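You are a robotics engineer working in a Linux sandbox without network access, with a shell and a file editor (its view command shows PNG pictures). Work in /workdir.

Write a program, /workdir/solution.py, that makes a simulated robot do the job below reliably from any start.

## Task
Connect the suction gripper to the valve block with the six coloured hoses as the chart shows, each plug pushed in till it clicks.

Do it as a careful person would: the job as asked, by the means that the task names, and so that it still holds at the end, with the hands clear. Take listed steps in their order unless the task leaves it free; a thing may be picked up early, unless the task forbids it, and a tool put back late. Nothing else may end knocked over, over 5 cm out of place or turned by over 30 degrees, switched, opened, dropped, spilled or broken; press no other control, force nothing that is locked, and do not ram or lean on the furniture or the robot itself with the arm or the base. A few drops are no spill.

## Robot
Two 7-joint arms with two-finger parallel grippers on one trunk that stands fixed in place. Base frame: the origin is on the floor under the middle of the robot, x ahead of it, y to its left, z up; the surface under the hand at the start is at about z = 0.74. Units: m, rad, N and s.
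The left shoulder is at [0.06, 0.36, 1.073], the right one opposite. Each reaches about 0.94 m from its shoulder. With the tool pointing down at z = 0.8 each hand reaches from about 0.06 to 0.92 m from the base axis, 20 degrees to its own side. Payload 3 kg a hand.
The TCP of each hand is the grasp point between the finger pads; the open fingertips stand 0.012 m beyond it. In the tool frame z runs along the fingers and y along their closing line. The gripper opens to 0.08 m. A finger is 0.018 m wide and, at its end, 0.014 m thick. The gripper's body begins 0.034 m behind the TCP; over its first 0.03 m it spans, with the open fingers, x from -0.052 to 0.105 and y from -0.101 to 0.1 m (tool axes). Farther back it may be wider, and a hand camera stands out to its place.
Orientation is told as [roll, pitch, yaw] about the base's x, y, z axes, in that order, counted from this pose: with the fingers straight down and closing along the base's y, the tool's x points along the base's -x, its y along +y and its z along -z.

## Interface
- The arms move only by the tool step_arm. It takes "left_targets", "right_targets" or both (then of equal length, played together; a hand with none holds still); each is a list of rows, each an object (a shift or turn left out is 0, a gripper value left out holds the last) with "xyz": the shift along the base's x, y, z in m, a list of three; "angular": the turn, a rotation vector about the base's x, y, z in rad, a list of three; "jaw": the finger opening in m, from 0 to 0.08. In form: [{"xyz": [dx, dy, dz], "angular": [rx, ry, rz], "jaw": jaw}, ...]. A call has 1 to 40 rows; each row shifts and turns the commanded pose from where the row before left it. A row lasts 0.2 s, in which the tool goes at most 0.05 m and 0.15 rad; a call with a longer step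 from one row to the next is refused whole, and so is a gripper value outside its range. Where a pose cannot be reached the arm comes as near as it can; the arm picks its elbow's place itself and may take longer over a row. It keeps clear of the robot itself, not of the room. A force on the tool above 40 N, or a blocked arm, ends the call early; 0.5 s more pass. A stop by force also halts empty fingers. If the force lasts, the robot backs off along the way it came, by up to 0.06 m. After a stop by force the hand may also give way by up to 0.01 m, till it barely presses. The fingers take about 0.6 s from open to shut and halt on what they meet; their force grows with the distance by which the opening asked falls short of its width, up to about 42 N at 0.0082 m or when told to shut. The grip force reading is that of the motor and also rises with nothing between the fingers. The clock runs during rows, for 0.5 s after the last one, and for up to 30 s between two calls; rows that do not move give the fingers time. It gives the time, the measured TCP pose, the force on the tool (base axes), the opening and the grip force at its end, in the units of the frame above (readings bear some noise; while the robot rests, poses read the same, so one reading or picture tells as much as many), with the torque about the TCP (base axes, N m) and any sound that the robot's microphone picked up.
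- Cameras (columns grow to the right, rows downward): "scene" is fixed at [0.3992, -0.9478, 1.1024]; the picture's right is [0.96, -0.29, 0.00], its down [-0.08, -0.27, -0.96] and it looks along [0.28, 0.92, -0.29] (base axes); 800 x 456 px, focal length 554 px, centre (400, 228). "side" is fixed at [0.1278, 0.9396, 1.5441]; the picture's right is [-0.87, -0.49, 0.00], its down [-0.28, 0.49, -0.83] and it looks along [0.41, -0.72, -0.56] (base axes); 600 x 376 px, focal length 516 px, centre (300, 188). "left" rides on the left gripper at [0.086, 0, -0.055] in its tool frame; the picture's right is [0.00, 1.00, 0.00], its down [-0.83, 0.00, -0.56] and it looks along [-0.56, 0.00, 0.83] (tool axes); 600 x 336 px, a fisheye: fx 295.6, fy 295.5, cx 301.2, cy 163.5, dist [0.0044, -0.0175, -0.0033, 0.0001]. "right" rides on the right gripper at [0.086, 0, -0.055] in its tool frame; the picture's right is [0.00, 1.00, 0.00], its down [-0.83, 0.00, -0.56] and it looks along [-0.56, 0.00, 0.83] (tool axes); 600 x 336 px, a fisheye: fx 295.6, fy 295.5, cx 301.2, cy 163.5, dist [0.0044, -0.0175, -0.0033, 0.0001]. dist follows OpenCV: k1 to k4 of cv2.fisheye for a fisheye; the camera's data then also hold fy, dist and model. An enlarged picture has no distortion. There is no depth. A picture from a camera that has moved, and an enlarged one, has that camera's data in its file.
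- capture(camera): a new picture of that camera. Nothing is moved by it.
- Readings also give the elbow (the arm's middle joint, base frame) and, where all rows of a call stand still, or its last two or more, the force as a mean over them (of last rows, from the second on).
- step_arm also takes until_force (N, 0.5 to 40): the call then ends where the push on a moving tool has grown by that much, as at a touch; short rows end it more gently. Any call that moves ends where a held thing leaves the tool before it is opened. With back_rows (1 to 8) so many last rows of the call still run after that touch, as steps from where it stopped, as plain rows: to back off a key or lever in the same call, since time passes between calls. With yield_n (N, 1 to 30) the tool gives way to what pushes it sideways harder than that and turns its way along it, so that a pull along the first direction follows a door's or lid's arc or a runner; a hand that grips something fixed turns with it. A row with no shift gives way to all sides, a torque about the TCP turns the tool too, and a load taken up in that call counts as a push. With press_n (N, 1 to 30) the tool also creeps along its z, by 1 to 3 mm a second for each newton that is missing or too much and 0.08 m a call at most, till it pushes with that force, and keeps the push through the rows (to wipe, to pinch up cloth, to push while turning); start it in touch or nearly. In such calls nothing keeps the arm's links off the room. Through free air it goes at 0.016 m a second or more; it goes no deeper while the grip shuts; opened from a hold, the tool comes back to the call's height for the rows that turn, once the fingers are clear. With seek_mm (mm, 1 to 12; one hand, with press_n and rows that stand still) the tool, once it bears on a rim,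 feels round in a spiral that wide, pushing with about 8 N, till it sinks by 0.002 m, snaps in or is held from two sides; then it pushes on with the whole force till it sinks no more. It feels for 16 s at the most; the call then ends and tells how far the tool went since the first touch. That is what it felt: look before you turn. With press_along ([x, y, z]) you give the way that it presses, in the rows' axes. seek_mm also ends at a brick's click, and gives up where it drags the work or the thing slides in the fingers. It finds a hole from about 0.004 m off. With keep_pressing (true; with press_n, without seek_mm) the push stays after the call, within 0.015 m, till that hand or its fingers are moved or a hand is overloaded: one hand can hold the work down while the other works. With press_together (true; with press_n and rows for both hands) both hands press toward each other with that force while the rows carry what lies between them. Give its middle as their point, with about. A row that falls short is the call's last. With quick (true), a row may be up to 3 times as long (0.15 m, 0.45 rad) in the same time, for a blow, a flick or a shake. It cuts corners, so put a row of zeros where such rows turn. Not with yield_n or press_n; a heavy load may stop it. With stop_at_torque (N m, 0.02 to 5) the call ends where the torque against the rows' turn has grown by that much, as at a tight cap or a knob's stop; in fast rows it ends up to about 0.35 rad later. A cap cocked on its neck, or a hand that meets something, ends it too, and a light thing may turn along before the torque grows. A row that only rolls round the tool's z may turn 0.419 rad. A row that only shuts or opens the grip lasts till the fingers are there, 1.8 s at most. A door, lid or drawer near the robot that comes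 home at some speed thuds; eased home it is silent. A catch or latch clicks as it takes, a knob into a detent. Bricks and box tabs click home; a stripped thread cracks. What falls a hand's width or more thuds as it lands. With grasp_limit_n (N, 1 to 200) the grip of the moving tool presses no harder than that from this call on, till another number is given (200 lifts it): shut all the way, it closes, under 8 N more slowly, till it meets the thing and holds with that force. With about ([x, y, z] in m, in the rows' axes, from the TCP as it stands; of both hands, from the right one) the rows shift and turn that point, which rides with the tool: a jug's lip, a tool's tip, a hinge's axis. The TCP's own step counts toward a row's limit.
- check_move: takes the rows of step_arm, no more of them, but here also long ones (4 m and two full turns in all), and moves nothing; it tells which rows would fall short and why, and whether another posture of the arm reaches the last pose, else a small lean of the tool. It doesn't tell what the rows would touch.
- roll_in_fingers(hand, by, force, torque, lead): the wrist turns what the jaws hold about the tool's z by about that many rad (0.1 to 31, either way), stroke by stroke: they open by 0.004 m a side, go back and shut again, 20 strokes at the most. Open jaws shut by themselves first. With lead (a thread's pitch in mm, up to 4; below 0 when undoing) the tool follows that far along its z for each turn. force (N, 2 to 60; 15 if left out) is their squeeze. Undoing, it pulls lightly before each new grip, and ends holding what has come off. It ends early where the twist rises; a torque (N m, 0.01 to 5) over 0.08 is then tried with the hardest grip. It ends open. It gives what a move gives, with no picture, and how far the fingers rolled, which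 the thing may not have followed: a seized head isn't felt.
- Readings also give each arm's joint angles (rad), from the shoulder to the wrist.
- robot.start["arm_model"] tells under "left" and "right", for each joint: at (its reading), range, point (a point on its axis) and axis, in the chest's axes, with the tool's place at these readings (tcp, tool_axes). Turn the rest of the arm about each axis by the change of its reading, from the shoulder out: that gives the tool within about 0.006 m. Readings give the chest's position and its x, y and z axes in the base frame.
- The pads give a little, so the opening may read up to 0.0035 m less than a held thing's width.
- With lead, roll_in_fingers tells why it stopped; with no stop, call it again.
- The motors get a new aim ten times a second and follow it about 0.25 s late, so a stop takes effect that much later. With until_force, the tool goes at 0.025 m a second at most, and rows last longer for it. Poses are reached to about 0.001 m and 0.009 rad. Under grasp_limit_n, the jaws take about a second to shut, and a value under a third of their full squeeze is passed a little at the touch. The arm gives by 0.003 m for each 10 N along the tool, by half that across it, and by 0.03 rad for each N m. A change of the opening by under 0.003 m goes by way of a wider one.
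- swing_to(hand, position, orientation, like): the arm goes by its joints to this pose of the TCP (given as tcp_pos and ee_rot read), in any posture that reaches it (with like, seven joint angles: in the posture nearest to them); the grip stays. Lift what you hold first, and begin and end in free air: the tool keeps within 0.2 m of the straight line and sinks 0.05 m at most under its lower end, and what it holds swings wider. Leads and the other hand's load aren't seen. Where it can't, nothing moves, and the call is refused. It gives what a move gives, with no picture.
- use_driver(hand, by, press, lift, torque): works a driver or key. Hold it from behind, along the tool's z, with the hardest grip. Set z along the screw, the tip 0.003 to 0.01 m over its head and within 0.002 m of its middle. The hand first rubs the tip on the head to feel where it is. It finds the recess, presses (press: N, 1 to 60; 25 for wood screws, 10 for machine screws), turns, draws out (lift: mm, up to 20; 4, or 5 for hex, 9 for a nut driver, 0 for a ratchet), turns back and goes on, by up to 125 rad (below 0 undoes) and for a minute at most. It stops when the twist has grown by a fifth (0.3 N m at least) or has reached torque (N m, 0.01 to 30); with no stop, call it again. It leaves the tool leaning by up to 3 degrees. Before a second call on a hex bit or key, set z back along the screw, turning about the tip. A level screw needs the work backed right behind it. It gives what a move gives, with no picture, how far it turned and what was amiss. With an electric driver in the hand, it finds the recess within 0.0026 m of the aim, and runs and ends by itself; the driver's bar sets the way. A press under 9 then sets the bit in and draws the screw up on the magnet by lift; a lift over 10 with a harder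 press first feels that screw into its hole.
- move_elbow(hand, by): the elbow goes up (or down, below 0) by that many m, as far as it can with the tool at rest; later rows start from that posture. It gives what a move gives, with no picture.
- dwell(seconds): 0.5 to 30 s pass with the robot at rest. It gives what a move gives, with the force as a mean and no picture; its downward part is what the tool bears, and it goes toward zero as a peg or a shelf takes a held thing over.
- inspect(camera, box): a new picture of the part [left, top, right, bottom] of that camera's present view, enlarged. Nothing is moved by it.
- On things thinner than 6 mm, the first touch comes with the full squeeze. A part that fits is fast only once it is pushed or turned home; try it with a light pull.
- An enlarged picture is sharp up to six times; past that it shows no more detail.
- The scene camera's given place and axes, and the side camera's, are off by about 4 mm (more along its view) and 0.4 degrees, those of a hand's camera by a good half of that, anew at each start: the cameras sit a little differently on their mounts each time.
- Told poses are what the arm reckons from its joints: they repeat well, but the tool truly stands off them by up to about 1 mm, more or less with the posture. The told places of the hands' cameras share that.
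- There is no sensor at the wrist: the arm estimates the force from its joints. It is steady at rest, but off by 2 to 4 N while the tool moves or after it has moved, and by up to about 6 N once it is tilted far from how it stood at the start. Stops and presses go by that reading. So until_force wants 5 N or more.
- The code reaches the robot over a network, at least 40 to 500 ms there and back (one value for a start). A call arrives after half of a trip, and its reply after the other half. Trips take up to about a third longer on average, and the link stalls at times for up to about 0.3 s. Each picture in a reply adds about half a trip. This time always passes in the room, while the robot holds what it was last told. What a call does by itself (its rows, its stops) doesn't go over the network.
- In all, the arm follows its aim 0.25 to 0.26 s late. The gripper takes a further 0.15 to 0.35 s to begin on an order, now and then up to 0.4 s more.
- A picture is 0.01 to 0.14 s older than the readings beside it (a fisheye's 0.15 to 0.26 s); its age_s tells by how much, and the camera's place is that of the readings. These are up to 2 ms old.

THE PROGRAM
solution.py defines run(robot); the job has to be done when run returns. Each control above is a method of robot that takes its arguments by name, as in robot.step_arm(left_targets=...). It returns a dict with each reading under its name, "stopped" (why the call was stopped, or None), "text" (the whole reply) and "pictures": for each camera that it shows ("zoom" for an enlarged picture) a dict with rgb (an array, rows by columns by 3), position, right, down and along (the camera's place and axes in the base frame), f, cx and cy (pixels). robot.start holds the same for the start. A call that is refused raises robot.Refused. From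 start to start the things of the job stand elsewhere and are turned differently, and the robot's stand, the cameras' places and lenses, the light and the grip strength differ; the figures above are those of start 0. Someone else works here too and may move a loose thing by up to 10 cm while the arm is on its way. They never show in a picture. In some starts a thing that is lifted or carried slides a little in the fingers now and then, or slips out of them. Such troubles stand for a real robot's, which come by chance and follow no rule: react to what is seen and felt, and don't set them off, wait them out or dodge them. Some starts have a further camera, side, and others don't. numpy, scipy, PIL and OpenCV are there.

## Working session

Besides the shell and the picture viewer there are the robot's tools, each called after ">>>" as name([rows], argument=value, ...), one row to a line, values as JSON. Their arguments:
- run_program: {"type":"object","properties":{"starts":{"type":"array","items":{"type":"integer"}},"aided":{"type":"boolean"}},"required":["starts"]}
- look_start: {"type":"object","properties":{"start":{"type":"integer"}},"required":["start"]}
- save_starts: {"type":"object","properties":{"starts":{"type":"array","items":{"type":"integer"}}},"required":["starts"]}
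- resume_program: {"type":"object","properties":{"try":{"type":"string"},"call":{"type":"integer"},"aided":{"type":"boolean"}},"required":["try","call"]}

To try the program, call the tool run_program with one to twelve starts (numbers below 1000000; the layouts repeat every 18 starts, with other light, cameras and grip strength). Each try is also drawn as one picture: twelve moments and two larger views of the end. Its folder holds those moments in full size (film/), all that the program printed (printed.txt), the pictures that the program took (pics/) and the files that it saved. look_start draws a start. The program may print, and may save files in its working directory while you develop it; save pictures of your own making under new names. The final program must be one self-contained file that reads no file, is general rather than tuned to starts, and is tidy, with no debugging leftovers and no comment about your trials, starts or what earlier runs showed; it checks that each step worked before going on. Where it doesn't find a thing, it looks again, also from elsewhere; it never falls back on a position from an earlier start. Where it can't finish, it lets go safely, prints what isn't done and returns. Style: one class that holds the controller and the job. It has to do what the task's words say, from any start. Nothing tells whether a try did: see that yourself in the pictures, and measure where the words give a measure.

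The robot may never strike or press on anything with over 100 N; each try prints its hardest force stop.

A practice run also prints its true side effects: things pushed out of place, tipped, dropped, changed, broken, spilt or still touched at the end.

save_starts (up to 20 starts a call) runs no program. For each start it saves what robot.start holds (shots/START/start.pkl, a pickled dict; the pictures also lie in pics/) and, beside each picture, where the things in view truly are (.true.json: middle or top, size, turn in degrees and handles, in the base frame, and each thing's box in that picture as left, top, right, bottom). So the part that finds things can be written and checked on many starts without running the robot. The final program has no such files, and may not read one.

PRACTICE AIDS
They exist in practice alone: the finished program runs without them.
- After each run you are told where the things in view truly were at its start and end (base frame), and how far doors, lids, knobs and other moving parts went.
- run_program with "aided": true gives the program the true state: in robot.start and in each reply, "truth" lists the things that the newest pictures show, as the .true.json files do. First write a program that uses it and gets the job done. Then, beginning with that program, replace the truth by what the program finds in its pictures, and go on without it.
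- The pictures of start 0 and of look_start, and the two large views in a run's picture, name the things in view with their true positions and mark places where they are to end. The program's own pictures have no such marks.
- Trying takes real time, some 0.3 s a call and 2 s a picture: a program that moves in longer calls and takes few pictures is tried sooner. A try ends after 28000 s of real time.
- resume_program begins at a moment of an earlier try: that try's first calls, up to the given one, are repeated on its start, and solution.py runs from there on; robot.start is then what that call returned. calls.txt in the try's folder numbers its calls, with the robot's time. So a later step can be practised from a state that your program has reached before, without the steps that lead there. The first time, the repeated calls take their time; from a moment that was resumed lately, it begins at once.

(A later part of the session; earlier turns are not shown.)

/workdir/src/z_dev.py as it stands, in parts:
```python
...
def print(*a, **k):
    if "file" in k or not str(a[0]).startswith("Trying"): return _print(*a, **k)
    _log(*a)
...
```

```bash
cd /workdir && cat src/a_geom.py && cat src/c_plan.py
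```

```text
"""Connects the suction gripper to the valve block with six hoses, as the chart shows.

The hand cameras find the ports, read the chart and map the hoses. Each hose is taken by its
plugs, one in each hand, and each plug is pushed in till it clicks. A plug that the hand cannot
get at is first drawn or carried by its hose to a free place on the table. If one plug of a hose
is lost when the other is already in, that one is pulled out again and the hose is done anew.

A pose is [x, y, z, yaw, tilt, lean]. At yaw 0 the hand camera looks along the base's x; tilt
tips the hand back toward its camera, and lean tips it toward one of its fingers.
"""
import contextlib
import functools
import itertools
from types import SimpleNamespace as Record

import cv2
import numpy as np
from scipy import ndimage
from scipy.optimize import linear_sum_assignment, minimize
from scipy.spatial import cKDTree
from scipy.spatial.transform import Rotation

HANDS = ("left", "right")
SIDE = {"left": 1.0, "right": -1.0}
OTHER = {"left": "right", "right": "left"}
HUES = {"red": 1.0, "orange": 22.0, "yellow": 53.0, "green": 133.0, "blue": 220.0}
COLOURS = (*HUES, "black")
LETTERS = "ABCDEF"

# Sizes of the work, in m.
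TABLE = 0.74
PLUG_RADIUS = 0.007
PLUG_HALF = 0.0235
HOSE_RADIUS = 0.0025
HOSE_LENGTH = 0.58
PORT_HEIGHT = 0.035
PORT_PITCH = 0.038
RING_RADIUS = 0.0075
SEATED = 0.011  # from a port's ring to the middle of a plug that has clicked home
CHART_SIZE = (0.42, 0.297)
CHART_LEAN = np.radians(30)
BAR_LENGTH, BAR_PITCH, BAR_WIDTH, LOWEST_BAR, LETTER_COLUMN = 0.233, 0.0304, 0.021, 0.065, 0.142

# Sizes of the robot, in m.
FINGERTIP, FINGER_HALF_WIDTH, FINGER_THICKNESS = 0.012, 0.009, 0.014
WRIST_BACK, WRIST_ASIDE, WRIST_REACH, WRIST_SPACING = 0.207, 0.088, 0.713, 0.27
PAD_SPACING = 0.092  # between the middles of the open pads
PAD_MIDDLE = np.array([0.0, 0.0392, 0.0966])  # where a true hand camera sees them, in its axes
CAMERA_AXES = np.array([[0.0, 1.0, 0.0], [-0.83, 0.0, -0.56], [-0.56, 0.0, 0.83]])  # in the tool frame
TOOL_DOWN = np.diag([-1.0, 1.0, -1.0])

GRIP_BACK = 0.009  # a plug is gripped this far behind its middle, to be pushed in
NOSE = 0.014  # or this far before it, to be pulled out of a corner
DEEP, SHALLOW = 0.0008, 0.0045  # the fingertips' height in a plug's grip; a shallow one passes over hoses
READY_TILTS = (0.26, 0.38, 0.15)  # with these, the hand clears the block as it pushes a plug in
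DRAWN_SPAN = 0.595  # on the table, from a plug that is drawn by its hose to the hand that draws it
# A hand's distance from the far plug, and its height, as it lays down a hose that hangs from it.
UNREELING = np.array([(0.055, 0.65), (0.07, 0.57), (0.2, 0.46), (0.36, 0.31), (0.5, 0.18), (0.59, 0.095)])
HOVER = 0.06  # the last look before a grip is taken from this far above it
STANDOFF = 0.021  # a plug is pushed in from this far before its seat
DRAWING_HEIGHT = TABLE + 0.095
TRAVEL_HEIGHT = TABLE + 0.15
SURVEY_HEIGHT = TABLE + 0.295
UP = np.array([0.0, 0.0, 1.0])
SEARCH_AREA = (0.62, 0.98), (-0.65, 0.65)  # the spans of x and y in which the blocks are looked for

# How long the robot keeps at it.
PATIENCE = 24  # turns at a hose in all; a turn in which no hose is found counts as five
MOST_STEPS = 26  # looks, grips and draws in one turn

# The costs of grips, by which the robot chooses among them; a plug that lies free costs 0.
CROSSED_COST = 4.0  # added where a connected hose would come between the fingers, and might be pulled out
HOPELESS_COST = 7.0


# ---------------------------------------------------------------------------- geometry

def unit(angle):
    """The direction in the table's plane that has this angle to the base's x."""
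    return np.stack([np.cos(angle), np.sin(angle)], -1)


def ahead(angle):
    """The same as unit, with a z."""
    return np.array([np.cos(angle), np.sin(angle), 0.0])


def distance(one, other):
    """The distance between two places or poses, as seen from above."""
    return np.linalg.norm(one[:2] - other[:2])


def bearing(vector):
    return np.arctan2(vector[..., 1], vector[..., 0])


def wrap(angle, middle=0.0):
    """The same angle, within half a turn of middle."""
    return (angle - middle + np.pi) % (2 * np.pi) - np.pi + middle


def make_pose(place, yaw=0.0, tilt=0.0, lean=0.0):
    return np.array([*place, yaw, tilt, lean], float)


def shifted(pose, by):
    return pose + np.array([*by, 0.0, 0.0, 0.0])


def at_height(pose, z):
    return shifted(pose, UP * (z - pose[2]))


def tool_axes(pose):
    return Rotation.from_euler("ZYX", pose[3:] * [1, -1, 1]).as_matrix() @ TOOL_DOWN


def lattice(*spans, step=0.012):
    """Points that fill a box, given as a (low, high) span for each axis."""
    ticks = [np.linspace(low, high, int(np.ceil(abs(high - low) / step)) + 1) for low, high in spans]
    return np.stack(np.meshgrid(*ticks, indexing="ij"), -1).reshape(-1, len(spans))


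@functools.lru_cache
def hand_parts(jaw):
    """The two fingers, the body, the camera, the box opposite it and the wrist, as points in the tool frame."""
    finger = np.vstack([lattice((-0.009, 0.009), (0.0, FINGER_THICKNESS), (-0.008, FINGERTIP)),
                        lattice((-0.011, 0.011), (0.0, 0.026), (-0.034, -0.034))]) + [0, jaw / 2, 0]
    body = np.vstack([lattice((-0.022, 0.022), (-0.102, 0.102), (-0.034, -0.034)),
                      lattice((-0.031, 0.031), (-0.103, 0.103), (-0.1, -0.06), step=0.03)])
    camera = lattice((0.072, 0.105), (-0.02, 0.02), (-0.085, -0.048), step=0.02)
    box = lattice((-0.052, -0.033), (-0.019, 0.019), (-0.084, -0.047), step=0.02)
    wrist = lattice((-0.05, 0.05), (-0.05, 0.05), (-0.26, -0.12), step=0.1)
    return [finger, finger * [1, -1, 1], body, camera, box, wrist]


def carried(pose, points):
    """Where points of the tool frame lie with the tool at this pose."""
    return pose[:3] + points @ tool_axes(pose).T


def hand_points(pose, jaw=0.03):
    return carried(pose, np.vstack(hand_parts(round(jaw, 3))))


def hands_apart(poses):
    """Whether the left hand lies wholly to the left of the right one, with room for the forearms."""
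    if len(poses) < 2:
        return True
    left, right = (hand_points(poses[hand])[:, 1] for hand in HANDS)
    wrists = [carried(poses[hand], -WRIST_BACK * UP)[1] for hand in HANDS]
    return left.min() > right.max() + 0.04 and wrists[0] - wrists[1] > WRIST_SPACING


def make_box(origin, axes, *spans):
    """A solid that covers the given spans along the rows of axes, counted from origin."""
    low, high = np.array(spans, float).T
    return Record(middle=origin + (low + high) / 2 @ axes, axes=axes, half=(high - low) / 2)


def box_corners(box):
    return box.middle + np.array(list(itertools.product((-1, 1), repeat=3))) * box.half @ box.axes


def gap_to(points, boxes):
    """The least distance from the points to any of the boxes; below 0 inside one."""
    return min((np.abs((points - box.middle) @ box.axes.T) - box.half).max(-1).min() for box in boxes)


def level_axes(yaw):
    """Rows: ahead, to the left, up."""
    return np.array([ahead(yaw), ahead(yaw + np.pi / 2), UP])


def port_places(row):
    """The six ports of a row that has its middle at [x, y, yaw], from left to right."""
    offsets = np.outer(PORT_PITCH * (2.5 - np.arange(6)), ahead(row[2] + np.pi / 2))
    return offsets + [row[0], row[1], TABLE + PORT_HEIGHT]


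def block_solids(row, suction):
    """The body of a block, with the suction gripper's cups or with the valve block's valves and feet."""
    body, cups = ((0.0, 0.075), (-0.127, 0.127), (0.0, 0.071)), ((0.031, 0.07), (-0.113, 0.113), (0.0, 0.103))
    valves, feet = ((0.024, 0.07), (-0.111, 0.111), (0.0, 0.093)), ((0.02, 0.06), (-0.147, 0.147), (0.0, 0.012))
    return [make_box(np.array([row[0], row[1], TABLE]), level_axes(row[2]), *spans)
            for spans in ((body, cups) if suction else (body, valves, feet))]


def plug_solid(port, yaw):
    """A plug that is in a port, with the space below it."""
    return make_box(port, level_axes(yaw), (-0.034, 0.0), (-0.006, 0.006), (-PORT_HEIGHT, 0.001))


def chart_points(chart, across, up):
    """Points on the face of a chart that stands at [x, y, yaw]; across runs to its right."""
    x, y, yaw = np.moveaxis(np.asarray(chart), -1, 0)[..., None]
    back = up * np.sin(CHART_LEAN)
    return np.stack(np.broadcast_arrays(x + across * np.sin(yaw) + back * np.cos(yaw),
                                        y - across * np.cos(yaw) + back * np.sin(yaw),
                                        TABLE + up * np.cos(CHART_LEAN)), -1)


def chart_solid(chart):
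    foot, right, top = chart_points(chart, np.array([0.0, 1.0, 0.0]), np.array([0.0, 0.0, 1.0]))
    axes = np.array([right - foot, top - foot, np.cross(top - foot, right - foot)])
    return make_box(foot, axes, (-CHART_SIZE[0] / 2, CHART_SIZE[0] / 2), (0.0, CHART_SIZE[1]), (0.0, 0.02))


def polish(score, guess, scale):
    """The values near guess with the highest score; scale is the size of the first steps."""
    size = len(guess)
    found = minimize(lambda step: -score(guess + step * scale), np.zeros(size), method="Nelder-Mead",
                     options={"initial_simplex": np.vstack([np.zeros(size), np.eye(size)]),
                              "xatol": 0.03, "fatol": 1e-4, "maxfev": 70 * size})
    return guess + found.x * scale, -found.fun


# ---------------------------------------------------------------------------- grips

def within_reach(site, hand, pose, margin):
    axis = tool_axes(pose)[:, 2]
    arm = pose[:3] - WRIST_BACK * axis - site.shoulders[hand]
    along = arm @ axis
    aside = np.linalg.norm(arm - along * axis) - WRIST_ASIDE
    turn = np.degrees(SIDE[hand] * (pose[3] - bearing(arm)))
    return np.hypot(along, aside) < WRIST_REACH - margin and -195 < turn < 131


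def possible(site, hand, pose, jaw=0.03, margin=0.004):
    """Whether a hand reaches a pose and keeps clear of the blocks, their plugs and the chart there."""
    return (within_reach(site, hand, pose, min(margin, 0.008))
            and gap_to(hand_points(pose, jaw), [*site.solids, *site.seated.values()]) > margin)


def drawn_in(site, hand, pose, most=0.3):
    """The pose, brought as much nearer to the robot as is needed for it to be possible."""
    nearer = [shifted(pose, [-back, 0, 0]) for back in np.arange(0, most, 0.01)]
    return next((pose for pose in nearer if possible(site, hand, pose, margin=0.01)), nearer[-1])


def port_of(site, hand, colour):
    return port_places(site.rows[hand])[site.ports[hand][colour]]


def behind_blocks(site, place):
    return place[0] > site.face + 0.05


def overhangs(view, end):
    """Whether this end of a hose has left the table, or nearly."""
    course = end.course[:int(0.25 / TRACE_STEP)]
    shown = course[look_up(view, view.layers[end.colour], course) > 0.5]
    places = np.vstack([shown, end.place]) if end.plug else shown
    return bool((look_up(view, view.inland, places) < 0.006).any())


def grip_pose(spot, yaw, tilt, lean=0.0):
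    """The pose that points at a spot on a plug or hose, with the fingertips spot.lift over the table."""
    pose = make_pose([*spot.place, TABLE + spot.radius], yaw, tilt, lean)
    axis, lowest = tool_axes(pose)[:, 2], hand_points(pose, spot.jaw)[:, 2].min()
    return shifted(pose, axis * (TABLE + spot.lift - lowest) / axis[2])


def seat_pose(site, hand, colour, pose):
    """Where a hand stands when the plug that it took from the table at this pose has clicked home."""
    yaw = site.rows[hand][2]
    seat = make_pose(port_of(site, hand, colour) - (SEATED + GRIP_BACK) * ahead(yaw), yaw, pose[4])
    axis = tool_axes(seat)[:, 2]
    return shifted(seat, axis * (pose[2] - TABLE - PLUG_RADIUS) / axis[2])


def ready_pose(site, hand, colour, spot):
    """A pose that takes a plug at this spot so that it can be pushed in as it is held, or None."""
    for skew, tilt in itertools.product(spot.skews, (0.1,) if spot.lift == SHALLOW else READY_TILTS):
        pose = grip_pose(spot, wrap(spot.heading, SIDE[hand] * np.pi / 2) + skew, tilt)
        if (possible(site, hand, pose, spot.jaw, spot.margin) and not behind_blocks(site, spot.place)
                and possible(site, hand, seat_pose(site, hand, colour, pose), margin=0)):
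            return pose
    return None


def port_grip(site, hand, colour):
    """A grip for a plug that is in its port; its pose is the one that would hold it so on the table."""
    grip = Record(colour=colour, place=port_of(site, hand, colour)[:2], heading=site.rows[hand][2], jaw=0.024,
                  radius=PLUG_RADIUS, lift=DEEP, slack=GRIP_BACK, cost=0.0, ready=True)
    poses = [grip_pose(grip, grip.heading, tilt) for tilt in READY_TILTS]
    grip.pose = max(poses, key=lambda pose: possible(site, hand, seat_pose(site, hand, colour, pose), margin=0))
    return grip


def carrying_poses(site, hand, spot):
    """The poses that take a hose or plug at this spot, with the camera on either side."""
    tilts = (0.0, 0.2, -0.2, -0.5, -0.8) if spot.radius == PLUG_RADIUS else (0.0, 0.2, -0.2)
    leans = (0.0, 0.12, -0.12, 0.22, -0.22) if spot.lift == DEEP and behind_blocks(site, spot.place) else (0.0,)
    for yaw in wrap(spot.heading, SIDE[hand] * np.pi / 2) - SIDE[hand] * np.array([0.0, np.pi]):
        poses = (grip_pose(spot, yaw + skew, tilt, lean) for skew in spot.skews for lean in leans for tilt in tilts)
        yield from itertools.islice((pose for pose in poses if possible(site, hand, pose, spot.jaw, spot.margin)), 1)


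def hose_places(end, most):
    """Places on a hose up to most from its plug, with the heading and the length to the plug's middle."""
    slacks = end.slack + TRACE_STEP * np.arange(len(end.course))
    usable = (slacks > PLUG_HALF + 0.014) & (slacks < most)
    return end.course[usable], bearing(-np.gradient(end.course, axis=0))[usable], slacks[usable]


def finger_spots(site, view, colour, places, headings, slacks, radius, lift):
    """Those of the places where fingers can come down round a thing of this radius, each with its cost.

    A close map is taken at its word; a far one leaves more margin to the blocks, and less to other hoses.
    A place where a grip has failed costs more, and wants more margin."""
    if not len(places):
        return

    def values(layer, *spans):
        return look_up(view, layer, local_points(places, headings, lattice(*spans, step=0.003)))

    close = view.step < 0.001
    loops = np.max([0 * view.things, *(view.strands[name] for name, _ in site.seated if name != colour)], 0)
    things = view.bulky if lift == SHALLOW else np.maximum(view.things, cv2.dilate(loops, disc(0.003 / view.step)))
    own = np.maximum(view.layers[colour], view.layers["brass"] * (slacks[0] < PLUG_HALF))
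    shown = values(cv2.dilate(own, disc(0.0015 / view.step)), (-0.007, 0.007), (0, 0)).min(1) > 0.45
    crossed = values(loops, (-0.008, 0.024), (-0.011, 0.011)).max(1) > 0.55
    spares = side_room(view, things, places, headings, radius) + 1.5 * view.step - FINGER_THICKNESS
    roomy = spares.min(1) > (-0.005 if lift == SHALLOW else 0.001 if close else -0.001)
    for k in np.flatnonzero(shown & roomy & (look_up(view, view.inland, places) > 0.008)):
        gaps = np.clip(spares[k] / 2, 0.0018, 0.006)
        cost = 0.5 * ramp(spares[k], 0.007, 0.002).max() + 2.0 * ramp(spares[k], 0.002, -0.005).max()
        misses = sum(name == colour and distance(place, places[k]) < 0.015 for name, place in site.misses)
        yield Record(index=k, place=places[k] + (gaps[0] - gaps[1]) / 2 * unit(headings[k] + np.pi / 2),
                     heading=headings[k], jaw=2 * radius + gaps.sum(), radius=radius, lift=lift, slack=slacks[k],
                     margin=(0.001 if close else 0.005) + 0.004 * misses, skews=(0.0, 0.12, -0.12) if close else (0.0,),
                     cost=cost + 0.3 * (lift == SHALLOW) + CROSSED_COST * crossed[k] + 1.5 * misses)


def find_grips(site, hand, view, end, most_slack=0.4):
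    """The ways in which a hand can take one end of a hose, the best first.

    slack is the length of hose from the fingers to the plug's middle, and heading the way to it.
    With a ready grip the plug can be pushed in; any other only serves to lay the plug elsewhere."""
    spots = list(finger_spots(site, view, end.colour, *hose_places(end, most_slack), HOSE_RADIUS, 0.0))
    if end.plug:
        for lift, slack in itertools.product((DEEP, SHALLOW), (GRIP_BACK, -NOSE)):
            place = end.plug.middle - slack * unit(end.plug.heading)
            spots += finger_spots(site, view, end.colour, place[None], [end.plug.heading], [slack], PLUG_RADIUS, lift)
    grips = []
    for spot in spots:
        ready = ready_pose(site, hand, end.colour, spot) if spot.slack == GRIP_BACK else None
        for pose in [ready] if ready is not None else carrying_poses(site, hand, spot):
            grip = Record(**vars(spot), colour=end.colour, pose=pose, ready=ready is not None)
            grip.cost += 0.0 if grip.ready else 1.6 + 9 * abs(spot.slack) + 0.5 * np.abs(pose[4:]).sum()
            grips.append(grip)
    return sorted(grips, key=lambda grip: grip.cost)


def choose_grips(site, view, ends, busy, most_cost=HOPELESS_COST):
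    """The best grip on these ends beside a busy hand's pose, by hand; both plugs, if both are easy."""
    most_slack = 0.25 if busy else 0.4
    offers = [(hand, grip) for hand, end in ends.items() for grip in find_grips(site, hand, view, end, most_slack)]
    grips, poses = {}, dict(busy)
    for hand, grip in sorted(offers, key=lambda offer: offer[1].cost):
        if hand not in poses and grip.cost < (1.2 if grips else most_cost) and hands_apart({**poses, hand: grip.pose}):
            grips[hand], poses[hand] = grip, grip.pose
    return grips


# ---------------------------------------------------------------------------- moving a plug by its hose

def plan_drawing(site, hand, view, end, pose):
    """Where a hand that stands at pose draws the hose, so that the other can take this end; and the cost.

    Where no good place is seen, the end is drawn to the middle of the table; but not one that overhangs,
    which would slide along the edge and sweep other hoses off."""
    if end and overhangs(view, end):
        return None, np.inf
    farthest = np.array([np.clip(pose[0], site.face - 0.17, site.face - 0.07), site.middle + SIDE[hand] * 0.61])
    goals = [(farthest, SIDE[hand] * np.pi / 2, 3.0)] if SIDE[hand] * (farthest[1] - pose[1]) > 0.02 else []
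    if end:
        places, headings, slacks = hose_places(end, 0.5)
        pulls = bearing(farthest - places)
        headings = pulls + np.pi + wrap(headings - pulls - np.pi) / 2
        costs = np.full(len(places), 3.0)
        for lift in DEEP, SHALLOW:
            for spot in finger_spots(site, view, end.colour, places, headings, slacks, PLUG_RADIUS, lift):
                if spot.cost < costs[spot.index] and ready_pose(site, OTHER[hand], end.colour, spot) is not None:
                    costs[spot.index] = spot.cost
        costs = np.maximum(costs, ndimage.gaussian_filter1d(costs, 2.5, mode="nearest")) + 0.5 * slacks
        span = max(DRAWN_SPAN, (distance(pose, end.place) - GRIP_BACK) * (pose[2] > TABLE + 0.05))
        goals += [(place + span * unit(pull), pull, cost)
                  for place, pull, cost in zip(places, pulls, costs) if cost < 2.5]
    for place, pull, cost in sorted(goals, key=lambda goal: goal[2]):
        goal = make_pose([*place, DRAWING_HEIGHT], wrap(pull, SIDE[hand] * np.pi / 2), pose[4])
        if abs(place[1] - site.middle) < 0.635 and possible(site, hand, goal):
            return goal, 0.8 + cost
    return None, np.inf


def free_spots(site, hand, view, grip, wanted, turns):
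    """Places and headings at which a hand can take a plug anew, the roomiest and handiest first.

    wanted is the best distance from the middle of the table, and turns are outward from the base's x."""
    others = np.max([layer for name, layer in view.layers.items() if name not in (grip.colour, "brass")], 0)
    taken = cv2.morphologyEx((others > 0.55).astype(np.uint8), cv2.MORPH_OPEN, np.ones((2, 2), np.uint8)) > 0
    room = ndimage.distance_transform_edt(~taken & view.seen) * view.step
    places = lattice((site.face - 0.22, site.face + 0.02), (site.middle - 0.62, site.middle + 0.62), step=0.02)
    outward = SIDE[hand] * (places[:, 1] - site.middle)
    need = 0.035 + 0.12 * grip.slack
    spots = []
    for turn in np.radians(turns):
        heading = SIDE[hand] * turn
        along = local_points(places, heading, lattice((-0.04, 0.02), (0, 0), step=0.02))
        inland = look_up(view, view.inland, along).min(1)
        scores = (3 * np.minimum(look_up(view, room, along).min(1) / need, 1) - 0.3 * abs(turn - np.pi / 2)
                  - 1.5 * np.abs(outward - wanted) - 3 * np.abs(places[:, 0] - site.face + 0.13)
                  - ramp(inland, 0.12, 0.05))
        inside = (inland > need + 0.015) & (outward > -0.08)
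        spots += [(score, place, heading) for score, place in zip(scores[inside], places[inside])]
    return [Record(place=place, heading=heading, jaw=0.03, radius=PLUG_RADIUS, lift=DEEP, skews=(0.0,),
                   margin=0.6 * need) for _, place, heading in sorted(spots, key=lambda spot: -spot[0])]


def turned_yaw(hand, grip, heading):
    """The yaw at which a hand holds its end of the hose so that the plug points along heading."""
    return grip.pose[3] + heading - wrap(grip.heading, SIDE[hand] * np.pi / 2)


def laying_path(hand, grip, spot):
    """Waypoints that let a plug down at a spot and lay its hose straight behind it, up to the fingers."""
    back = -ahead(spot.heading) * grip.slack
    foot = np.array([*spot.place, grip.pose[2]])
    arc = [foot + back * np.cos(angle) + UP * (grip.slack * np.sin(angle) + 0.02) for angle in (0.9, 0.6, 0.3, 0.0)]
    top = [*arc[0][:2], np.clip(TABLE + grip.slack + 0.05, DRAWING_HEIGHT, TABLE + 0.32)]
    return [make_pose(point, turned_yaw(hand, grip, spot.heading), grip.pose[4]) for point in [top, *arc]]


def following_path(site, hand, grip, path, span):
    """Waypoints for a hand that holds the same hose, span along it from the hand that goes by path."""
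    yaw = turned_yaw(hand, grip, SIDE[hand] * np.pi / 2)
    x = np.clip(path[-1][0], site.face - 0.18, site.face - 0.12)
    places = [[x, pose[1] + SIDE[hand] * 0.92 * span, max(pose[2], TABLE + 0.08)] for pose in path]
    return [drawn_in(site, hand, make_pose(place, yaw, grip.pose[4]), 0.08) for place in places]


def plan_laying(site, hand, view, held, pose):
    """The paths by which a hand that stands at pose lays its plug where it can take it anew, or None."""
    grip, other = held[hand], OTHER[hand]
    wanted = np.clip(SIDE[hand] * (pose[1] - site.middle) + grip.slack, 0.38, 0.52)
    for spot in free_spots(site, hand, view, grip, wanted, (90, 65, 115, 35, 0)):
        paths = {hand: laying_path(hand, grip, spot)}
        if ready_pose(site, hand, grip.colour, spot) is None:
            continue
        if held[other]:
            span = HOSE_LENGTH + 2 * PLUG_HALF - grip.slack - held[other].slack
            paths[other] = following_path(site, other, held[other], paths[hand], span)
        if (all(possible(site, name, pose) for name, path in paths.items() for pose in path)
                and all(hands_apart(dict(zip(paths, leg))) for leg in zip(*paths.values()))):
            return paths
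    return None


def plan_relaying(site, hand, view, grip, pose):
    """Waypoints from pose that draw a hose out sideways, lift all of it and lay it for the other hand; or None.

    A hose that lies behind the blocks is kept back from them till it hangs: its plug would wedge under one."""
    side, yaw = SIDE[hand], turned_yaw(hand, grip, SIDE[hand] * np.pi / 2)

    def station(x, y, height, more=0.0):
        ease = max(height - 0.1, 0) + more  # a hand reaches farther when it is turned and leant toward the robot
        return make_pose([x, y, TABLE + height], yaw - side * min(0.6 * ease, 0.33), grip.pose[4], -np.sin(yaw) * ease)

    def stretched(x, out, height):
        poses = [station(x, site.middle + side * out, height, more) for more in np.arange(0, 0.85, 0.1)]
        poses = [drawn_in(site, hand, pose) for pose in poses]
        return max(poses, key=lambda pose: pose[0])

    if behind_blocks(site, pose):
        x, steps = max(pose[0], site.face + 0.115), ((0.52, 0.14), (0.52, 0.28), (0.54, 0.44), (0.56, 0.6))
    else:
        x, steps = pose[0], ((0.6, 0.16), (0.6, 0.5))
    lifting = [stretched(x, out, height) for out, height in steps]
    for spot in free_spots(site, OTHER[hand], view, grip, 0.0, (90,)):
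        laying = [station(spot.place[0], spot.place[1] + side * span, height) for span, height in UNREELING]
        if (0.1 < site.face - spot.place[0] < 0.19 and all(possible(site, hand, point, margin=0.01) for point in laying)
                and ready_pose(site, OTHER[hand], grip.colour, spot) is not None):
            return [*lifting, stretched(spot.place[0], 0.53, UNREELING[0, 1]), *laying]
    return None
```

```bash
cd /workdir && cat src/b_vision.py
```

```text
# ---------------------------------------------------------------------------- pictures

def camera_axes(picture):
    return np.array([picture["right"], picture["down"], picture["along"]])


def lens_scale(picture, angle):
    """The distance from a fisheye picture's centre, in focal lengths, of a ray at this angle."""
    return angle * np.polyval([*picture["dist"][::-1], 1.0], np.minimum(angle, 1.3) ** 2)


def project(picture, points):
    """The pixels (column, row) at which a picture shows these points."""
    local = (points - picture["position"]) @ camera_axes(picture).T
    if picture.get("model") == "fisheye":
        radius = np.hypot(local[..., 0], local[..., 1]) + 1e-9
        scale = lens_scale(picture, np.arctan2(radius, local[..., 2])) / radius
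    else:
        scale = 1 / np.maximum(local[..., 2], 1e-3)
    focal = [picture["f"], picture.get("fy", picture["f"])]
    return (local[..., :2] * scale[..., None] * focal + [picture["cx"], picture["cy"]]).astype(np.float32)


def pixel_ray(picture, pixel):
    """The ray through a pixel of a fisheye picture, in the camera's axes."""
    offset = (np.asarray(pixel) - [picture["cx"], picture["cy"]]) / [picture["f"], picture["fy"]]
    angles = np.linspace(0, 1.2, 400)
    angle = np.interp(np.linalg.norm(offset), lens_scale(picture, angles), angles)
    return np.array([*(np.sin(angle) * offset / np.linalg.norm(offset)), np.cos(angle)])


def sample(image, pixels):
    return ndimage.map_coordinates(image, [pixels[..., 1], pixels[..., 0]], order=1)


def blur(image, sigma):
    return cv2.GaussianBlur(image.astype(np.float32), (0, 0), sigma)


def disc(radius):
    return cv2.getStructuringElement(cv2.MORPH_ELLIPSE, (2 * int(round(radius)) + 1,) * 2)


def ramp(value, zero, one):
    return np.clip((value - zero) / (one - zero), 0, 1).astype(np.float32)


def balanced(picture):
    """The picture with the colour of its bright ground, table or paper, taken as white."""
    rgb = picture["rgb"].astype(np.float32)
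    pixels = rgb[::3, ::3].reshape(-1, 3)
    level = pixels.min(1)
    low, high = np.percentile(level, [65, 95])
    return rgb / np.maximum(np.median(pixels[(level >= low) & (level <= high)], 0), 1.0)


def colour_layers(image, light=1.0):
    """How much each pixel of a balanced image looks like each hose colour, and like brass."""
    hue, saturation, value = cv2.split(cv2.cvtColor(np.maximum(image, 0), cv2.COLOR_RGB2HSV))
    chroma = saturation * value / light
    vivid = ramp(chroma, 0.12, 0.24) * ramp(saturation, 0.22, 0.42)

    glare = 3.0 * ramp(value / light, 0.8, 0.95) * ramp(saturation, 0.6, 0.75)  # strong light raises the hue

    def near(middle, width):
        return ramp(np.abs((hue - middle + 180) % 360 - 180), width + 2.5, width - 2.5)

    widths = {"red": 10.5, "orange": 9.5, "yellow": 7.5, "green": 35.0, "blue": 30.0}
    layers = {colour: vivid * near(HUES[colour] + glare, widths[colour] + glare) for colour in HUES}
    layers["black"] = ramp(value / light, 0.62, 0.45) * ramp(chroma, 0.2, 0.12)
    layers["brass"] = ramp(chroma, 0.08, 0.2) * ramp(saturation, 0.18, 0.35) * near(42.0, 11.0)
    return layers


def camera_error(pictures):
    """How far a hand camera truly sits from its told place, in its own axes.

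    The open finger pads are the only things that stay dark in all of its pictures."""
    brightest = blur(np.max([balanced(picture).mean(2) for picture in pictures], 0), 1.0)
    picture, rays, areas = pictures[0], [], []
    for sign in (-1, 1):
        pad = PAD_MIDDLE + [sign * PAD_SPACING / 2, 0, 0]
        column, row = project(picture, picture["position"] + pad @ camera_axes(picture)).astype(int)
        left, top = column - 45, row - 50
        window = brightest[top:row + 50, left:column + 45]
        dark = (window < np.percentile(window, 10) + 0.2).astype(np.uint8)
        count, _, stats, middles = cv2.connectedComponentsWithStats(
            cv2.morphologyEx(dark, cv2.MORPH_OPEN, disc(2)))
        if count < 2:
            return np.zeros(3)
        largest = 1 + np.argmax(stats[1:, cv2.CC_STAT_AREA])
        areas.append(stats[largest, cv2.CC_STAT_AREA])
        rays.append(pixel_ray(picture, middles[largest] + [left, top]))
    error = PAD_MIDDLE - (rays[0] + rays[1]) / 2 * PAD_SPACING / (rays[1][0] - rays[0][0])
    return error if max(areas) < 1.2 * min(areas) and np.abs(error).max() < 0.01 else np.zeros(3)


# ---------------------------------------------------------------------------- ports and chart

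def ring_points(places, yaw, radius):
    turn = np.linspace(0, 2 * np.pi, 14, endpoint=False)[:, None]
    return places[..., None, :] + radius * (np.cos(turn) * ahead(yaw + np.pi / 2) + np.sin(turn) * UP)


def ring_scores(picture, brass, places, yaw):
    """How well the picture shows a port's brass ring at each of these places."""
    inner, ring, outer = (sample(brass, project(picture, ring_points(places, yaw, radius))).mean(-1)
                          for radius in (0.002, RING_RADIUS, 0.0135))
    return ring - 0.5 * inner - outer


def brass_of(picture):
    return blur(colour_layers(balanced(picture))["brass"], 0.7)


def spot_ports(pictures):
    """The two likeliest rows of ports in the pictures, each by the hand on its side."""
    step = 0.002
    xs, ys = (np.arange(*span, step) for span in SEARCH_AREA)
    grid = np.stack(np.broadcast_arrays(xs[:, None], ys, TABLE + PORT_HEIGHT), -1)
    rings = np.max([ring_scores(picture, brass_of(picture), grid, 0.0) for picture in pictures], 0, initial=0) ** 0.7
    yaws = np.arange(-0.3, 0.31, 0.03)
    patterns = [np.round(port_places([0, 0, yaw])[:, :2] / step).astype(int) for yaw in yaws]
    totals = np.array([sum(np.roll(rings, -offset, (0, 1)) for offset in pattern) for pattern in patterns])
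    rows = []
    for _ in HANDS:
        k, i, j = np.unravel_index(totals.argmax(), totals.shape)
        rows.append(np.array([xs[i], ys[j], yaws[k]]))
        totals[:, :, np.abs(ys - ys[j]) < 7 * PORT_PITCH] = 0
    return dict(zip(HANDS, sorted(rows, key=lambda row: -row[1])))


def fit_ports(picture, row):
    """The row of ports that best fits a close picture, and the score of its faintest ring."""
    brass = brass_of(picture)

    def scores(row):
        return ring_scores(picture, brass, port_places(row), row[2])

    guesses = row + lattice((-0.01, 0.01), (-0.008, 0.008), (0.0, 0.0), step=0.002)
    row = max(guesses, key=lambda row: scores(row).mean())
    row, _ = polish(lambda row: scores(row).mean(), row, np.array([0.001, 0.001, 0.01]))
    return row, scores(row).min()


def plugs_shown(picture, row, ports):
    """By colour, how well a picture shows the plug right at its port, where it is once it has clicked home."""
    image = balanced(picture)
    layers = {**colour_layers(image), "black": ramp(image.max(2), 0.29, 0.21)}
    spots = lattice((-0.012, -0.008), (-0.002, 0.002), (0.006, 0.006), step=0.002) @ level_axes(row[2])
    pixels = project(picture, port_places(row)[:, None] + spots)
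    return {colour: sample(layers[colour], pixels[port]).mean() for colour, port in ports.items()}


def block_shade(picture, row):
    """The brightness of a block's face between its ports."""
    ports = port_places(row)
    return float(np.median(sample(balanced(picture).mean(2), project(picture, (ports[1:] + ports[:-1]) / 2))))


BAR_HEIGHTS = LOWEST_BAR + BAR_PITCH * np.arange(5, -1, -1)


def find_chart(picture, x_span, y_span):
    """The chart's place [x, y, yaw], the colours of its bars from the top down, and how sure they are."""
    layers = colour_layers(balanced(picture))
    layers = [blur(layers[colour], 1.0) for colour in COLOURS]
    painted = np.max(layers, 0)
    along = np.array([-0.108, -0.085, -0.06, 0.06, 0.085, 0.108])
    rim = BAR_WIDTH / 2 - 0.003
    bars = [a.ravel() for a in np.broadcast_arrays(along, BAR_HEIGHTS[:, None] + rim * np.array([1, -1] * 3))]
    gaps = [a.ravel() for a in np.broadcast_arrays(along[::5], np.r_[BAR_HEIGHTS + BAR_PITCH / 2, 0.045][:, None])]
    ends = [a.ravel() for a in np.broadcast_arrays((BAR_LENGTH / 2 + 0.007) * np.array([-1, 1]), BAR_HEIGHTS[:, None])]

    def matches(chart):
        pixels = project(picture, chart_points(chart, *bars))
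        return np.stack([sample(layer, pixels).reshape(*pixels.shape[:-2], 6, 6).mean(-1) for layer in layers], -1)

    def score(chart):
        match = matches(chart)
        blank = sum(sample(painted, project(picture, chart_points(chart, *part))).mean(-1) for part in (gaps, ends))
        return match.max(-1).mean(-1) + match.max(-2).mean(-1) - 0.6 * blank

    guesses = lattice(x_span, np.array(y_span) / 3, (-0.05, 0.05), step=0.007) * [1, 3, 14]
    starts = guesses[np.argsort(-score(guesses))[:4]]
    chart, _ = max((polish(score, start, np.array([0.004, 0.01, 0.04])) for start in starts), key=lambda fit: fit[1])
    match = matches(chart)
    rows, columns = linear_sum_assignment(-match)
    return chart, [COLOURS[k] for k in columns], np.sort(match[rows, columns])[1]


def letter_shapes():
    """The capitals A to F, 36 px high."""
    def arc(x, y, rx, ry, first, last):
        return [(x + rx * np.cos(a), y + ry * np.sin(a)) for a in np.radians(np.linspace(first, last, 12))]

    strokes = {
        "A": [[(-13, 15), (0, -15), (13, 15)], [(-9, 6), (9, 6)]],
        "B": [[(-11, 15), (-11, -15), *arc(2, -8, 8, 7, -90, 90), (-11, -1), *arc(3, 7, 9, 8, -90, 90), (-11, 15)]],
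        "C": [arc(1, 0, 13, 15, 35, 325)],
        "D": [[(-11, 15), (-11, -15), *arc(-1, 0, 13, 15, -90, 90), (-11, 15)]],
        "E": [[(11, -15), (-10, -15), (-10, 15), (11, 15)], [(-10, 0), (9, 0)]],
        "F": [[(11, -15), (-9, -15), (-9, 15)], [(-9, 1), (10, 1)]]}
    shapes = []
    for letter in LETTERS:
        ink = np.zeros((46, 46), np.uint8)
        cv2.polylines(ink, [np.int32(np.round(line)) + 23 for line in strokes[letter]], False, 1, 5)
        shapes.append(blur(ink, 2.0))
    return shapes


def read_letters(picture, chart):
    """The number of the letter beside each bar, and by how much this reading beats the next best."""
    grey = balanced(picture).mean(2)
    across, up = np.meshgrid(np.arange(-56, 57) * 0.00061, np.arange(38, -35, -1) * 0.00061)
    match = np.zeros((6, 6))
    for k, height in enumerate(BAR_HEIGHTS):
        points = chart_points(chart, LETTER_COLUMN + across.ravel(), height + up.ravel())
        cell = blur(-sample(grey, project(picture, points)).reshape(across.shape), 1.0)
        match[k] = [cv2.matchTemplate(cell, shape, cv2.TM_CCOEFF_NORMED).max() for shape in letter_shapes()]
    orders = np.array(list(itertools.permutations(range(6))))
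    totals = match[np.arange(6), orders].sum(1)
    best, second = np.argsort(-totals)[:2]
    legible = np.sort(match[np.arange(6), orders[best]])[1] > 0.55
    return list(orders[best]), (totals[best] - totals[second]) * legible


# ---------------------------------------------------------------------------- hoses

def hidden_pixels(picture, outlines):
    """The pixels that lie outside the lens or behind one of the convex things outlined by points."""
    hidden = np.ones(picture["rgb"].shape[:2], np.uint8)
    cv2.circle(hidden, (int(picture["cx"]), int(picture["cy"])), int(picture["f"]), 0, -1)
    for points in outlines:
        if len(points) <= 8:  # only a box's corners; its edges bulge in a fisheye picture
            points = np.linspace(points[:, None], points[None], 5).reshape(-1, 3)
        offsets = points - picture["position"]
        points = points[offsets @ picture["along"] > 0.3 * np.linalg.norm(offsets, axis=1)]
        if len(points) > 2:
            cv2.fillConvexPoly(hidden, cv2.convexHull(np.int32(project(picture, points))), 1)
    hidden[[0, -1]] = hidden[:, [0, -1]] = 1
    return cv2.dilate(hidden, disc(2))


def table_outline(bright, step):
    """The part of a map that is table: the hull of its largest bright patch, without the thin legs."""
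    patches = cv2.morphologyEx(cv2.morphologyEx(bright.astype(np.uint8), cv2.MORPH_CLOSE, disc(0.005 / step)),
                               cv2.MORPH_OPEN, np.ones((int(0.04 / step) | 1,) * 2, np.uint8))
    table = np.zeros_like(patches)
    outlines, _ = cv2.findContours(patches, cv2.RETR_EXTERNAL, cv2.CHAIN_APPROX_SIMPLE)
    if outlines:
        cv2.fillConvexPoly(table, cv2.convexHull(max(outlines, key=cv2.contourArea)), 1)
    return table > 0


def bulky_things(view):
    """The ground covered by the plugs in a map, each with the raised bit of hose behind it."""
    side = np.array([(0.0235, 0.003), (0.011, 0.007), (-0.018, 0.007), (-0.024, 0.003), (-0.035, 0.002)])
    outline, bulky = np.vstack([side, side[::-1] * [1, -1]]), np.zeros_like(view.things)
    for plug in itertools.chain(*view.plugs.values()):
        if plug.clarity > 1.12:
            corners = (local_points(plug.middle, plug.heading, outline) - view.origin) / view.step
            cv2.fillPoly(bulky, [np.int32(16 * corners[:, ::-1])], 1.0, shift=4)
    return bulky


def long_strands(layer, step, core):
    """A colour's layer without its specks, the glints on the plugs' brass, and patches that show little core."""
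    _, labels, stats, _ = cv2.connectedComponentsWithStats((layer > 0.4).astype(np.uint8))
    lengths = np.hypot(stats[:, cv2.CC_STAT_WIDTH], stats[:, cv2.CC_STAT_HEIGHT]) * step
    cored = np.bincount(labels.ravel(), core.ravel()) > 0.2 * stats[:, cv2.CC_STAT_AREA]
    return layer * (cored & (lengths > 0.032))[labels]


def top_view(pictures, x_span, y_span, step, outlines, height=TABLE + PLUG_RADIUS, wider=None):
    """A map of a level plane, each part taken from the nearest camera that sees it.

    inland is the distance from the table's edge; a close map takes it from a wider one."""
    xs, ys = np.arange(*x_span, step), np.arange(*y_span, step)
    grid = np.stack(np.broadcast_arrays(xs[:, None], ys, height), -1)
    image, nearest = np.ones(grid.shape, np.float32), np.full(grid.shape[:2], np.inf)
    for picture in pictures:
        pixels = project(picture, grid)
        hidden = cv2.remap(hidden_pixels(picture, outlines + picture["hands"]), pixels, None, cv2.INTER_NEAREST,
                           borderValue=1)
        ranges = np.where(hidden, np.inf, np.linalg.norm(grid - picture["position"], axis=-1))
        closer = ranges < nearest
        image[closer] = cv2.remap(balanced(picture), pixels, None, cv2.INTER_CUBIC)[closer]
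        nearest = np.minimum(nearest, ranges)
    seen = np.isfinite(nearest)
    square = np.ones((int(0.033 / step) | 1,) * 2, np.uint8)
    ground = cv2.morphologyEx(blur(image.min(2), 0.002 / step) * seen, cv2.MORPH_CLOSE, square)
    layers = colour_layers(image, np.maximum(blur(ground, 0.004 / step), 0.5))
    if wider:
        inland = look_up(wider, wider.inland, grid[..., :2])
    else:
        inland = ndimage.distance_transform_edt(table_outline(seen & (image.max(2) > 0.55), step)) * step
    bright = ramp(image.max(2), 0.5, 0.7)
    for name, layer in layers.items():
        layer *= np.where(inland > 0, 1.0, 0.0 if name == "black" else bright)
    deep_black = image.max(2) < (0.21 if wider else 1.0)  # from close by, this tells a black hose from a shadow
    view = Record(origin=np.array([xs[0], ys[0]]), step=step, image=image, seen=seen, layers=layers, inland=inland,
                  things=np.max(list(layers.values()), 0),
                  strands={name: long_strands(layers[name], step, deep_black | (name != "black")) for name in COLOURS})
    view.plugs = {colour: find_plugs(view, colour) for colour in COLOURS}
    view.bulky = bulky_things(view)
    return view


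def look_up(view, layer, places):
    """The values of one of a map's layers at these places."""
    return sample(layer, ((places - view.origin) / view.step)[..., ::-1])


def local_points(middles, headings, offsets):
    """Points at offsets (ahead, to the left) from each middle."""
    headings = np.asarray(headings)[..., None]
    return (np.asarray(middles)[..., None, :] + offsets[:, :1] * unit(headings)
            + offsets[:, 1:] * unit(headings + np.pi / 2))


def both_sides(offsets):
    return np.vstack([offsets, offsets * [1, -1]])


# The looks of a plug: (offsets from its middle, weight of its colour there, weight of brass there).
PLUG_PATTERN = (
    (both_sides(lattice((-0.017, 0.002), (0.003, 0.0055), step=0.004)), 1.0, 0.0),
    (both_sides(lattice((-0.022, 0.006), (0.0095, 0.012), step=0.005)), -0.5, 0.0),
    (both_sides(lattice((-0.032, -0.027), (0.006, 0.006), step=0.003)), -0.15, 0.0),
    (both_sides(lattice((0.009, 0.012), (0.001, 0.005), step=0.004)), -0.2, 0.2),
    (lattice((0.015, 0.023), (-0.001, 0.001), step=0.003), -0.2, 0.25),
    (lattice((0.033, 0.045), (-0.004, 0.004), step=0.004), -0.3, -0.1),
    (lattice((-0.042, -0.022), (0.0, 0.0), step=0.004), 0.25, 0.0))


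def find_plugs(view, colour):
    """The plugs of one colour in a map, the clearest first."""
    own, brass = (blur(view.layers[name], 0.001 / view.step) for name in (colour, "brass"))
    offsets = np.vstack([part for part, _, _ in PLUG_PATTERN])
    weights = np.vstack([np.tile([a, b], (len(part), 1)) / len(part) for part, a, b in PLUG_PATTERN])

    def score(plug):
        places = local_points(plug[..., :2], plug[..., 2], offsets)
        return look_up(view, own, places) @ weights[:, 0] + look_up(view, brass, places) @ weights[:, 1]

    bulk = blur(own, 0.004 / view.step)
    peaks = np.argwhere((bulk > 0.5) & (bulk == cv2.dilate(bulk, np.ones((int(0.016 / view.step) | 1,) * 2))))
    trials = np.array([(*(shift * unit(heading)), heading) for heading in np.radians(np.arange(-180, 180, 10))
                       for shift in (0.0, 0.004, 0.008, 0.012, 0.016)])
    plugs = []
    for peak in sorted(peaks, key=lambda peak: -bulk[tuple(peak)])[:14]:
        guesses = trials + [*(view.origin + peak * view.step), 0]
        scores = score(guesses)
        if scores.max() > 0.55:
            plug, clarity = polish(score, guesses[scores.argmax()], np.array([0.002, 0.002, 0.08]))
            plugs.append(Record(middle=plug[:2], heading=wrap(plug[2]), clarity=clarity))
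    kept = []
    for plug in sorted(plugs, key=lambda plug: -plug.clarity):
        if plug.clarity > 0.8 and all(np.linalg.norm(plug.middle - k.middle) > 0.035 for k in kept):
            kept.append(plug)
    return kept


TRACE_STEP = 0.006


def smooth(course):
    padded = np.pad(course, ((4, 4), (0, 0)), "reflect", reflect_type="odd")
    return ndimage.gaussian_filter1d(padded, 1.2, axis=0)[4:-4]


def trace_hose(view, colour, start, heading, length):
    """Follows a hose from one of its ends, also under other hoses; gives points TRACE_STEP apart."""
    own = blur(view.layers[colour], 0.0018 / view.step)
    unknown = np.maximum(blur(view.things, 0.002 / view.step), ~view.seen)
    gain = 1.5 * own + 0.55 * np.minimum(1.5 * unknown, 1) * (1 - own)
    turns = np.radians([-22, -13, -6, 0, 6, 13, 22])
    paths, headings, totals = np.array([[start]]), np.array([heading]), np.zeros(1)
    for _ in range(int(length / TRACE_STEP)):
        parents = np.repeat(np.arange(len(paths)), len(turns))
        headings = (headings[:, None] + turns).ravel()
        places = paths[parents, -1] + TRACE_STEP * unit(headings)
        gains = look_up(view, gain, places)
        if paths.shape[1] > 8:
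            gains[np.abs(paths[parents, :-6] - places[:, None]).max(2).min(1) < 0.008] = -0.3
        totals = totals[parents] + gains - 2.5 * np.tile(turns, len(paths)) ** 2
        order = np.argsort(-totals)
        cells = np.round(np.column_stack([places / 0.003, headings / 0.2]))[order] @ [1, 1e3, 1e6]
        keep = order[np.sort(np.unique(cells, return_index=True)[1])[:120]]
        paths = np.concatenate([paths[parents[keep]], places[keep, None]], 1)
        headings, totals = headings[keep], totals[keep]
    return smooth(paths[0])


def support(view, colour, course):
    """The share of a course that shows the hose, of as much as is in sight."""
    own = look_up(view, cv2.dilate(view.layers[colour], disc(0.002 / view.step)), course)
    return own.sum() / (look_up(view, view.seen.astype(np.float32), course).sum() + 3)


def hose_end(view, colour, plug, length=HOSE_LENGTH):
    """A plug with the course of its hose."""
    course = trace_hose(view, colour, plug.middle - PLUG_HALF * unit(plug.heading), plug.heading + np.pi, length)
    return Record(colour=colour, plug=plug, course=course, slack=PLUG_HALF, place=plug.middle,
                  trust=plug.clarity + support(view, colour, course[:35]))


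def far_end(colour, course):
    """The end that a hose with this course has, when its plug cannot be made out."""
    return Record(colour=colour, plug=None, course=course[::-1], slack=PLUG_HALF, place=course[-1], trust=0.0)


def find_ends(view, colour, taken=()):
    """The ends of one hose that a map shows, the clearest first, but for those at the taken places."""
    ends = [hose_end(view, colour, plug) for plug in view.plugs[colour][:4]
            if all(distance(plug.middle, place) > 0.06 for place in taken)]
    ends = sorted((end for end in ends if end.trust > 1.6), key=lambda end: -end.trust)
    first = next((end for end in ends if end.plug.clarity > 1.1), None)
    if not first:
        return []
    others = [end for end in ends if end is not first
              and (end.plug.clarity > 1.2 or distance(end.place, first.course[-1]) < 0.07)]
    return [first, *others[:1]]


def bare_ends(view, colour):
    """Where a hose gives out, followed both ways from its longest piece; for when no plug can be made out."""
    shown = (view.strands[colour] > 0.6) & (view.inland > 0.015)
    pieces, count = ndimage.label(shown)
    if not count:
        return []
    places = view.origin + view.step * np.argwhere(pieces == np.bincount(pieces[shown]).argmax())
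    ends = []
    for start in places[places[:, 1].argsort()[[0, -1]]]:
        inward = places[np.linalg.norm(places - start, axis=1) < 0.025].mean(0) - start
        course = trace_hose(view, colour, start, bearing(inward), HOSE_LENGTH)
        last = np.cumsum(look_up(view, view.layers[colour], course) - 0.3).argmax()
        ends.append(far_end(colour, course[:last + 2]))
    return ends


def stretch_near(view, colour, place, heading, slack):
    """The stretch of hose near a place where it heads for a plug that is slack away, or None."""
    offsets = lattice((-0.012, 0.012), (0.0, 0.0), step=0.004)
    shifts = lattice((0.024, 0.024), (-0.035, 0.035), step=0.001)
    starts = local_points(place, heading, shifts)
    turns = np.linspace(-0.6, 0.6, 9)[:, None]
    own = look_up(view, blur(view.layers[colour], 0.0012 / view.step), local_points(starts, heading + turns, offsets))
    scores = own.mean(-1) - 3 * np.abs(shifts[:, 1])
    turn, start = np.unravel_index(scores.argmax(), scores.shape)
    if scores.max() < 0.35:
        return None
    course = trace_hose(view, colour, starts[start], heading + turns[turn, 0] + np.pi, 0.06)
    return Record(colour=colour, plug=None, course=course, slack=slack - 0.024, place=place, trust=0.0)


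def lying_on(view, end):
    """The colours of the hoses that lie on top of this one."""
    course = ndimage.zoom(end.course, (4, 1), order=1)
    hidden = course[look_up(view, view.layers[end.colour], course) < 0.3]
    return {colour for colour in COLOURS if colour != end.colour
            and (look_up(view, view.layers[colour], hidden) > 0.7).any()}


def side_room(view, things, middles, headings, radius):
    """The free room to the left and to the right of a hose or plug, where the fingers would go."""
    across = np.arange(0.001 + 2.5 * view.step, 0.031, 0.001)
    rooms = []
    for side in (1, -1):
        offsets = np.stack(np.meshgrid(np.linspace(-0.011, 0.011, 12), side * (radius + across)), -1)
        found = look_up(view, things, local_points(middles, headings, offsets.reshape(-1, 2)))
        blocked = found.reshape(len(middles), len(across), -1).max(-1) > 0.55
        rooms.append(np.where(blocked, across, across[-1]).min(1))
    return np.transpose(rooms)
```

```bash
cd /workdir && sed -i 's/course = trace_hose(view, colour, start, bearing(inward), HOSE_LENGTH)/course = trace_hose(view, colour, start, bearing(inward), HOSE_LENGTH + 2 * PLUG_HALF)/' src/b_vision.py && rm -rf src_020 && cp -r src src_020 && ./build.sh dev && awk 'length>120' src/[a-d]*.py; python -c "
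for s in (326,328,346,344,324,333,320,323,325,601,608,530): print(s, s%18)"
```

```text
326 2
328 4
346 4
344 2
324 0
333 9
320 14
323 17
325 1
601 7
608 14
530 8
```

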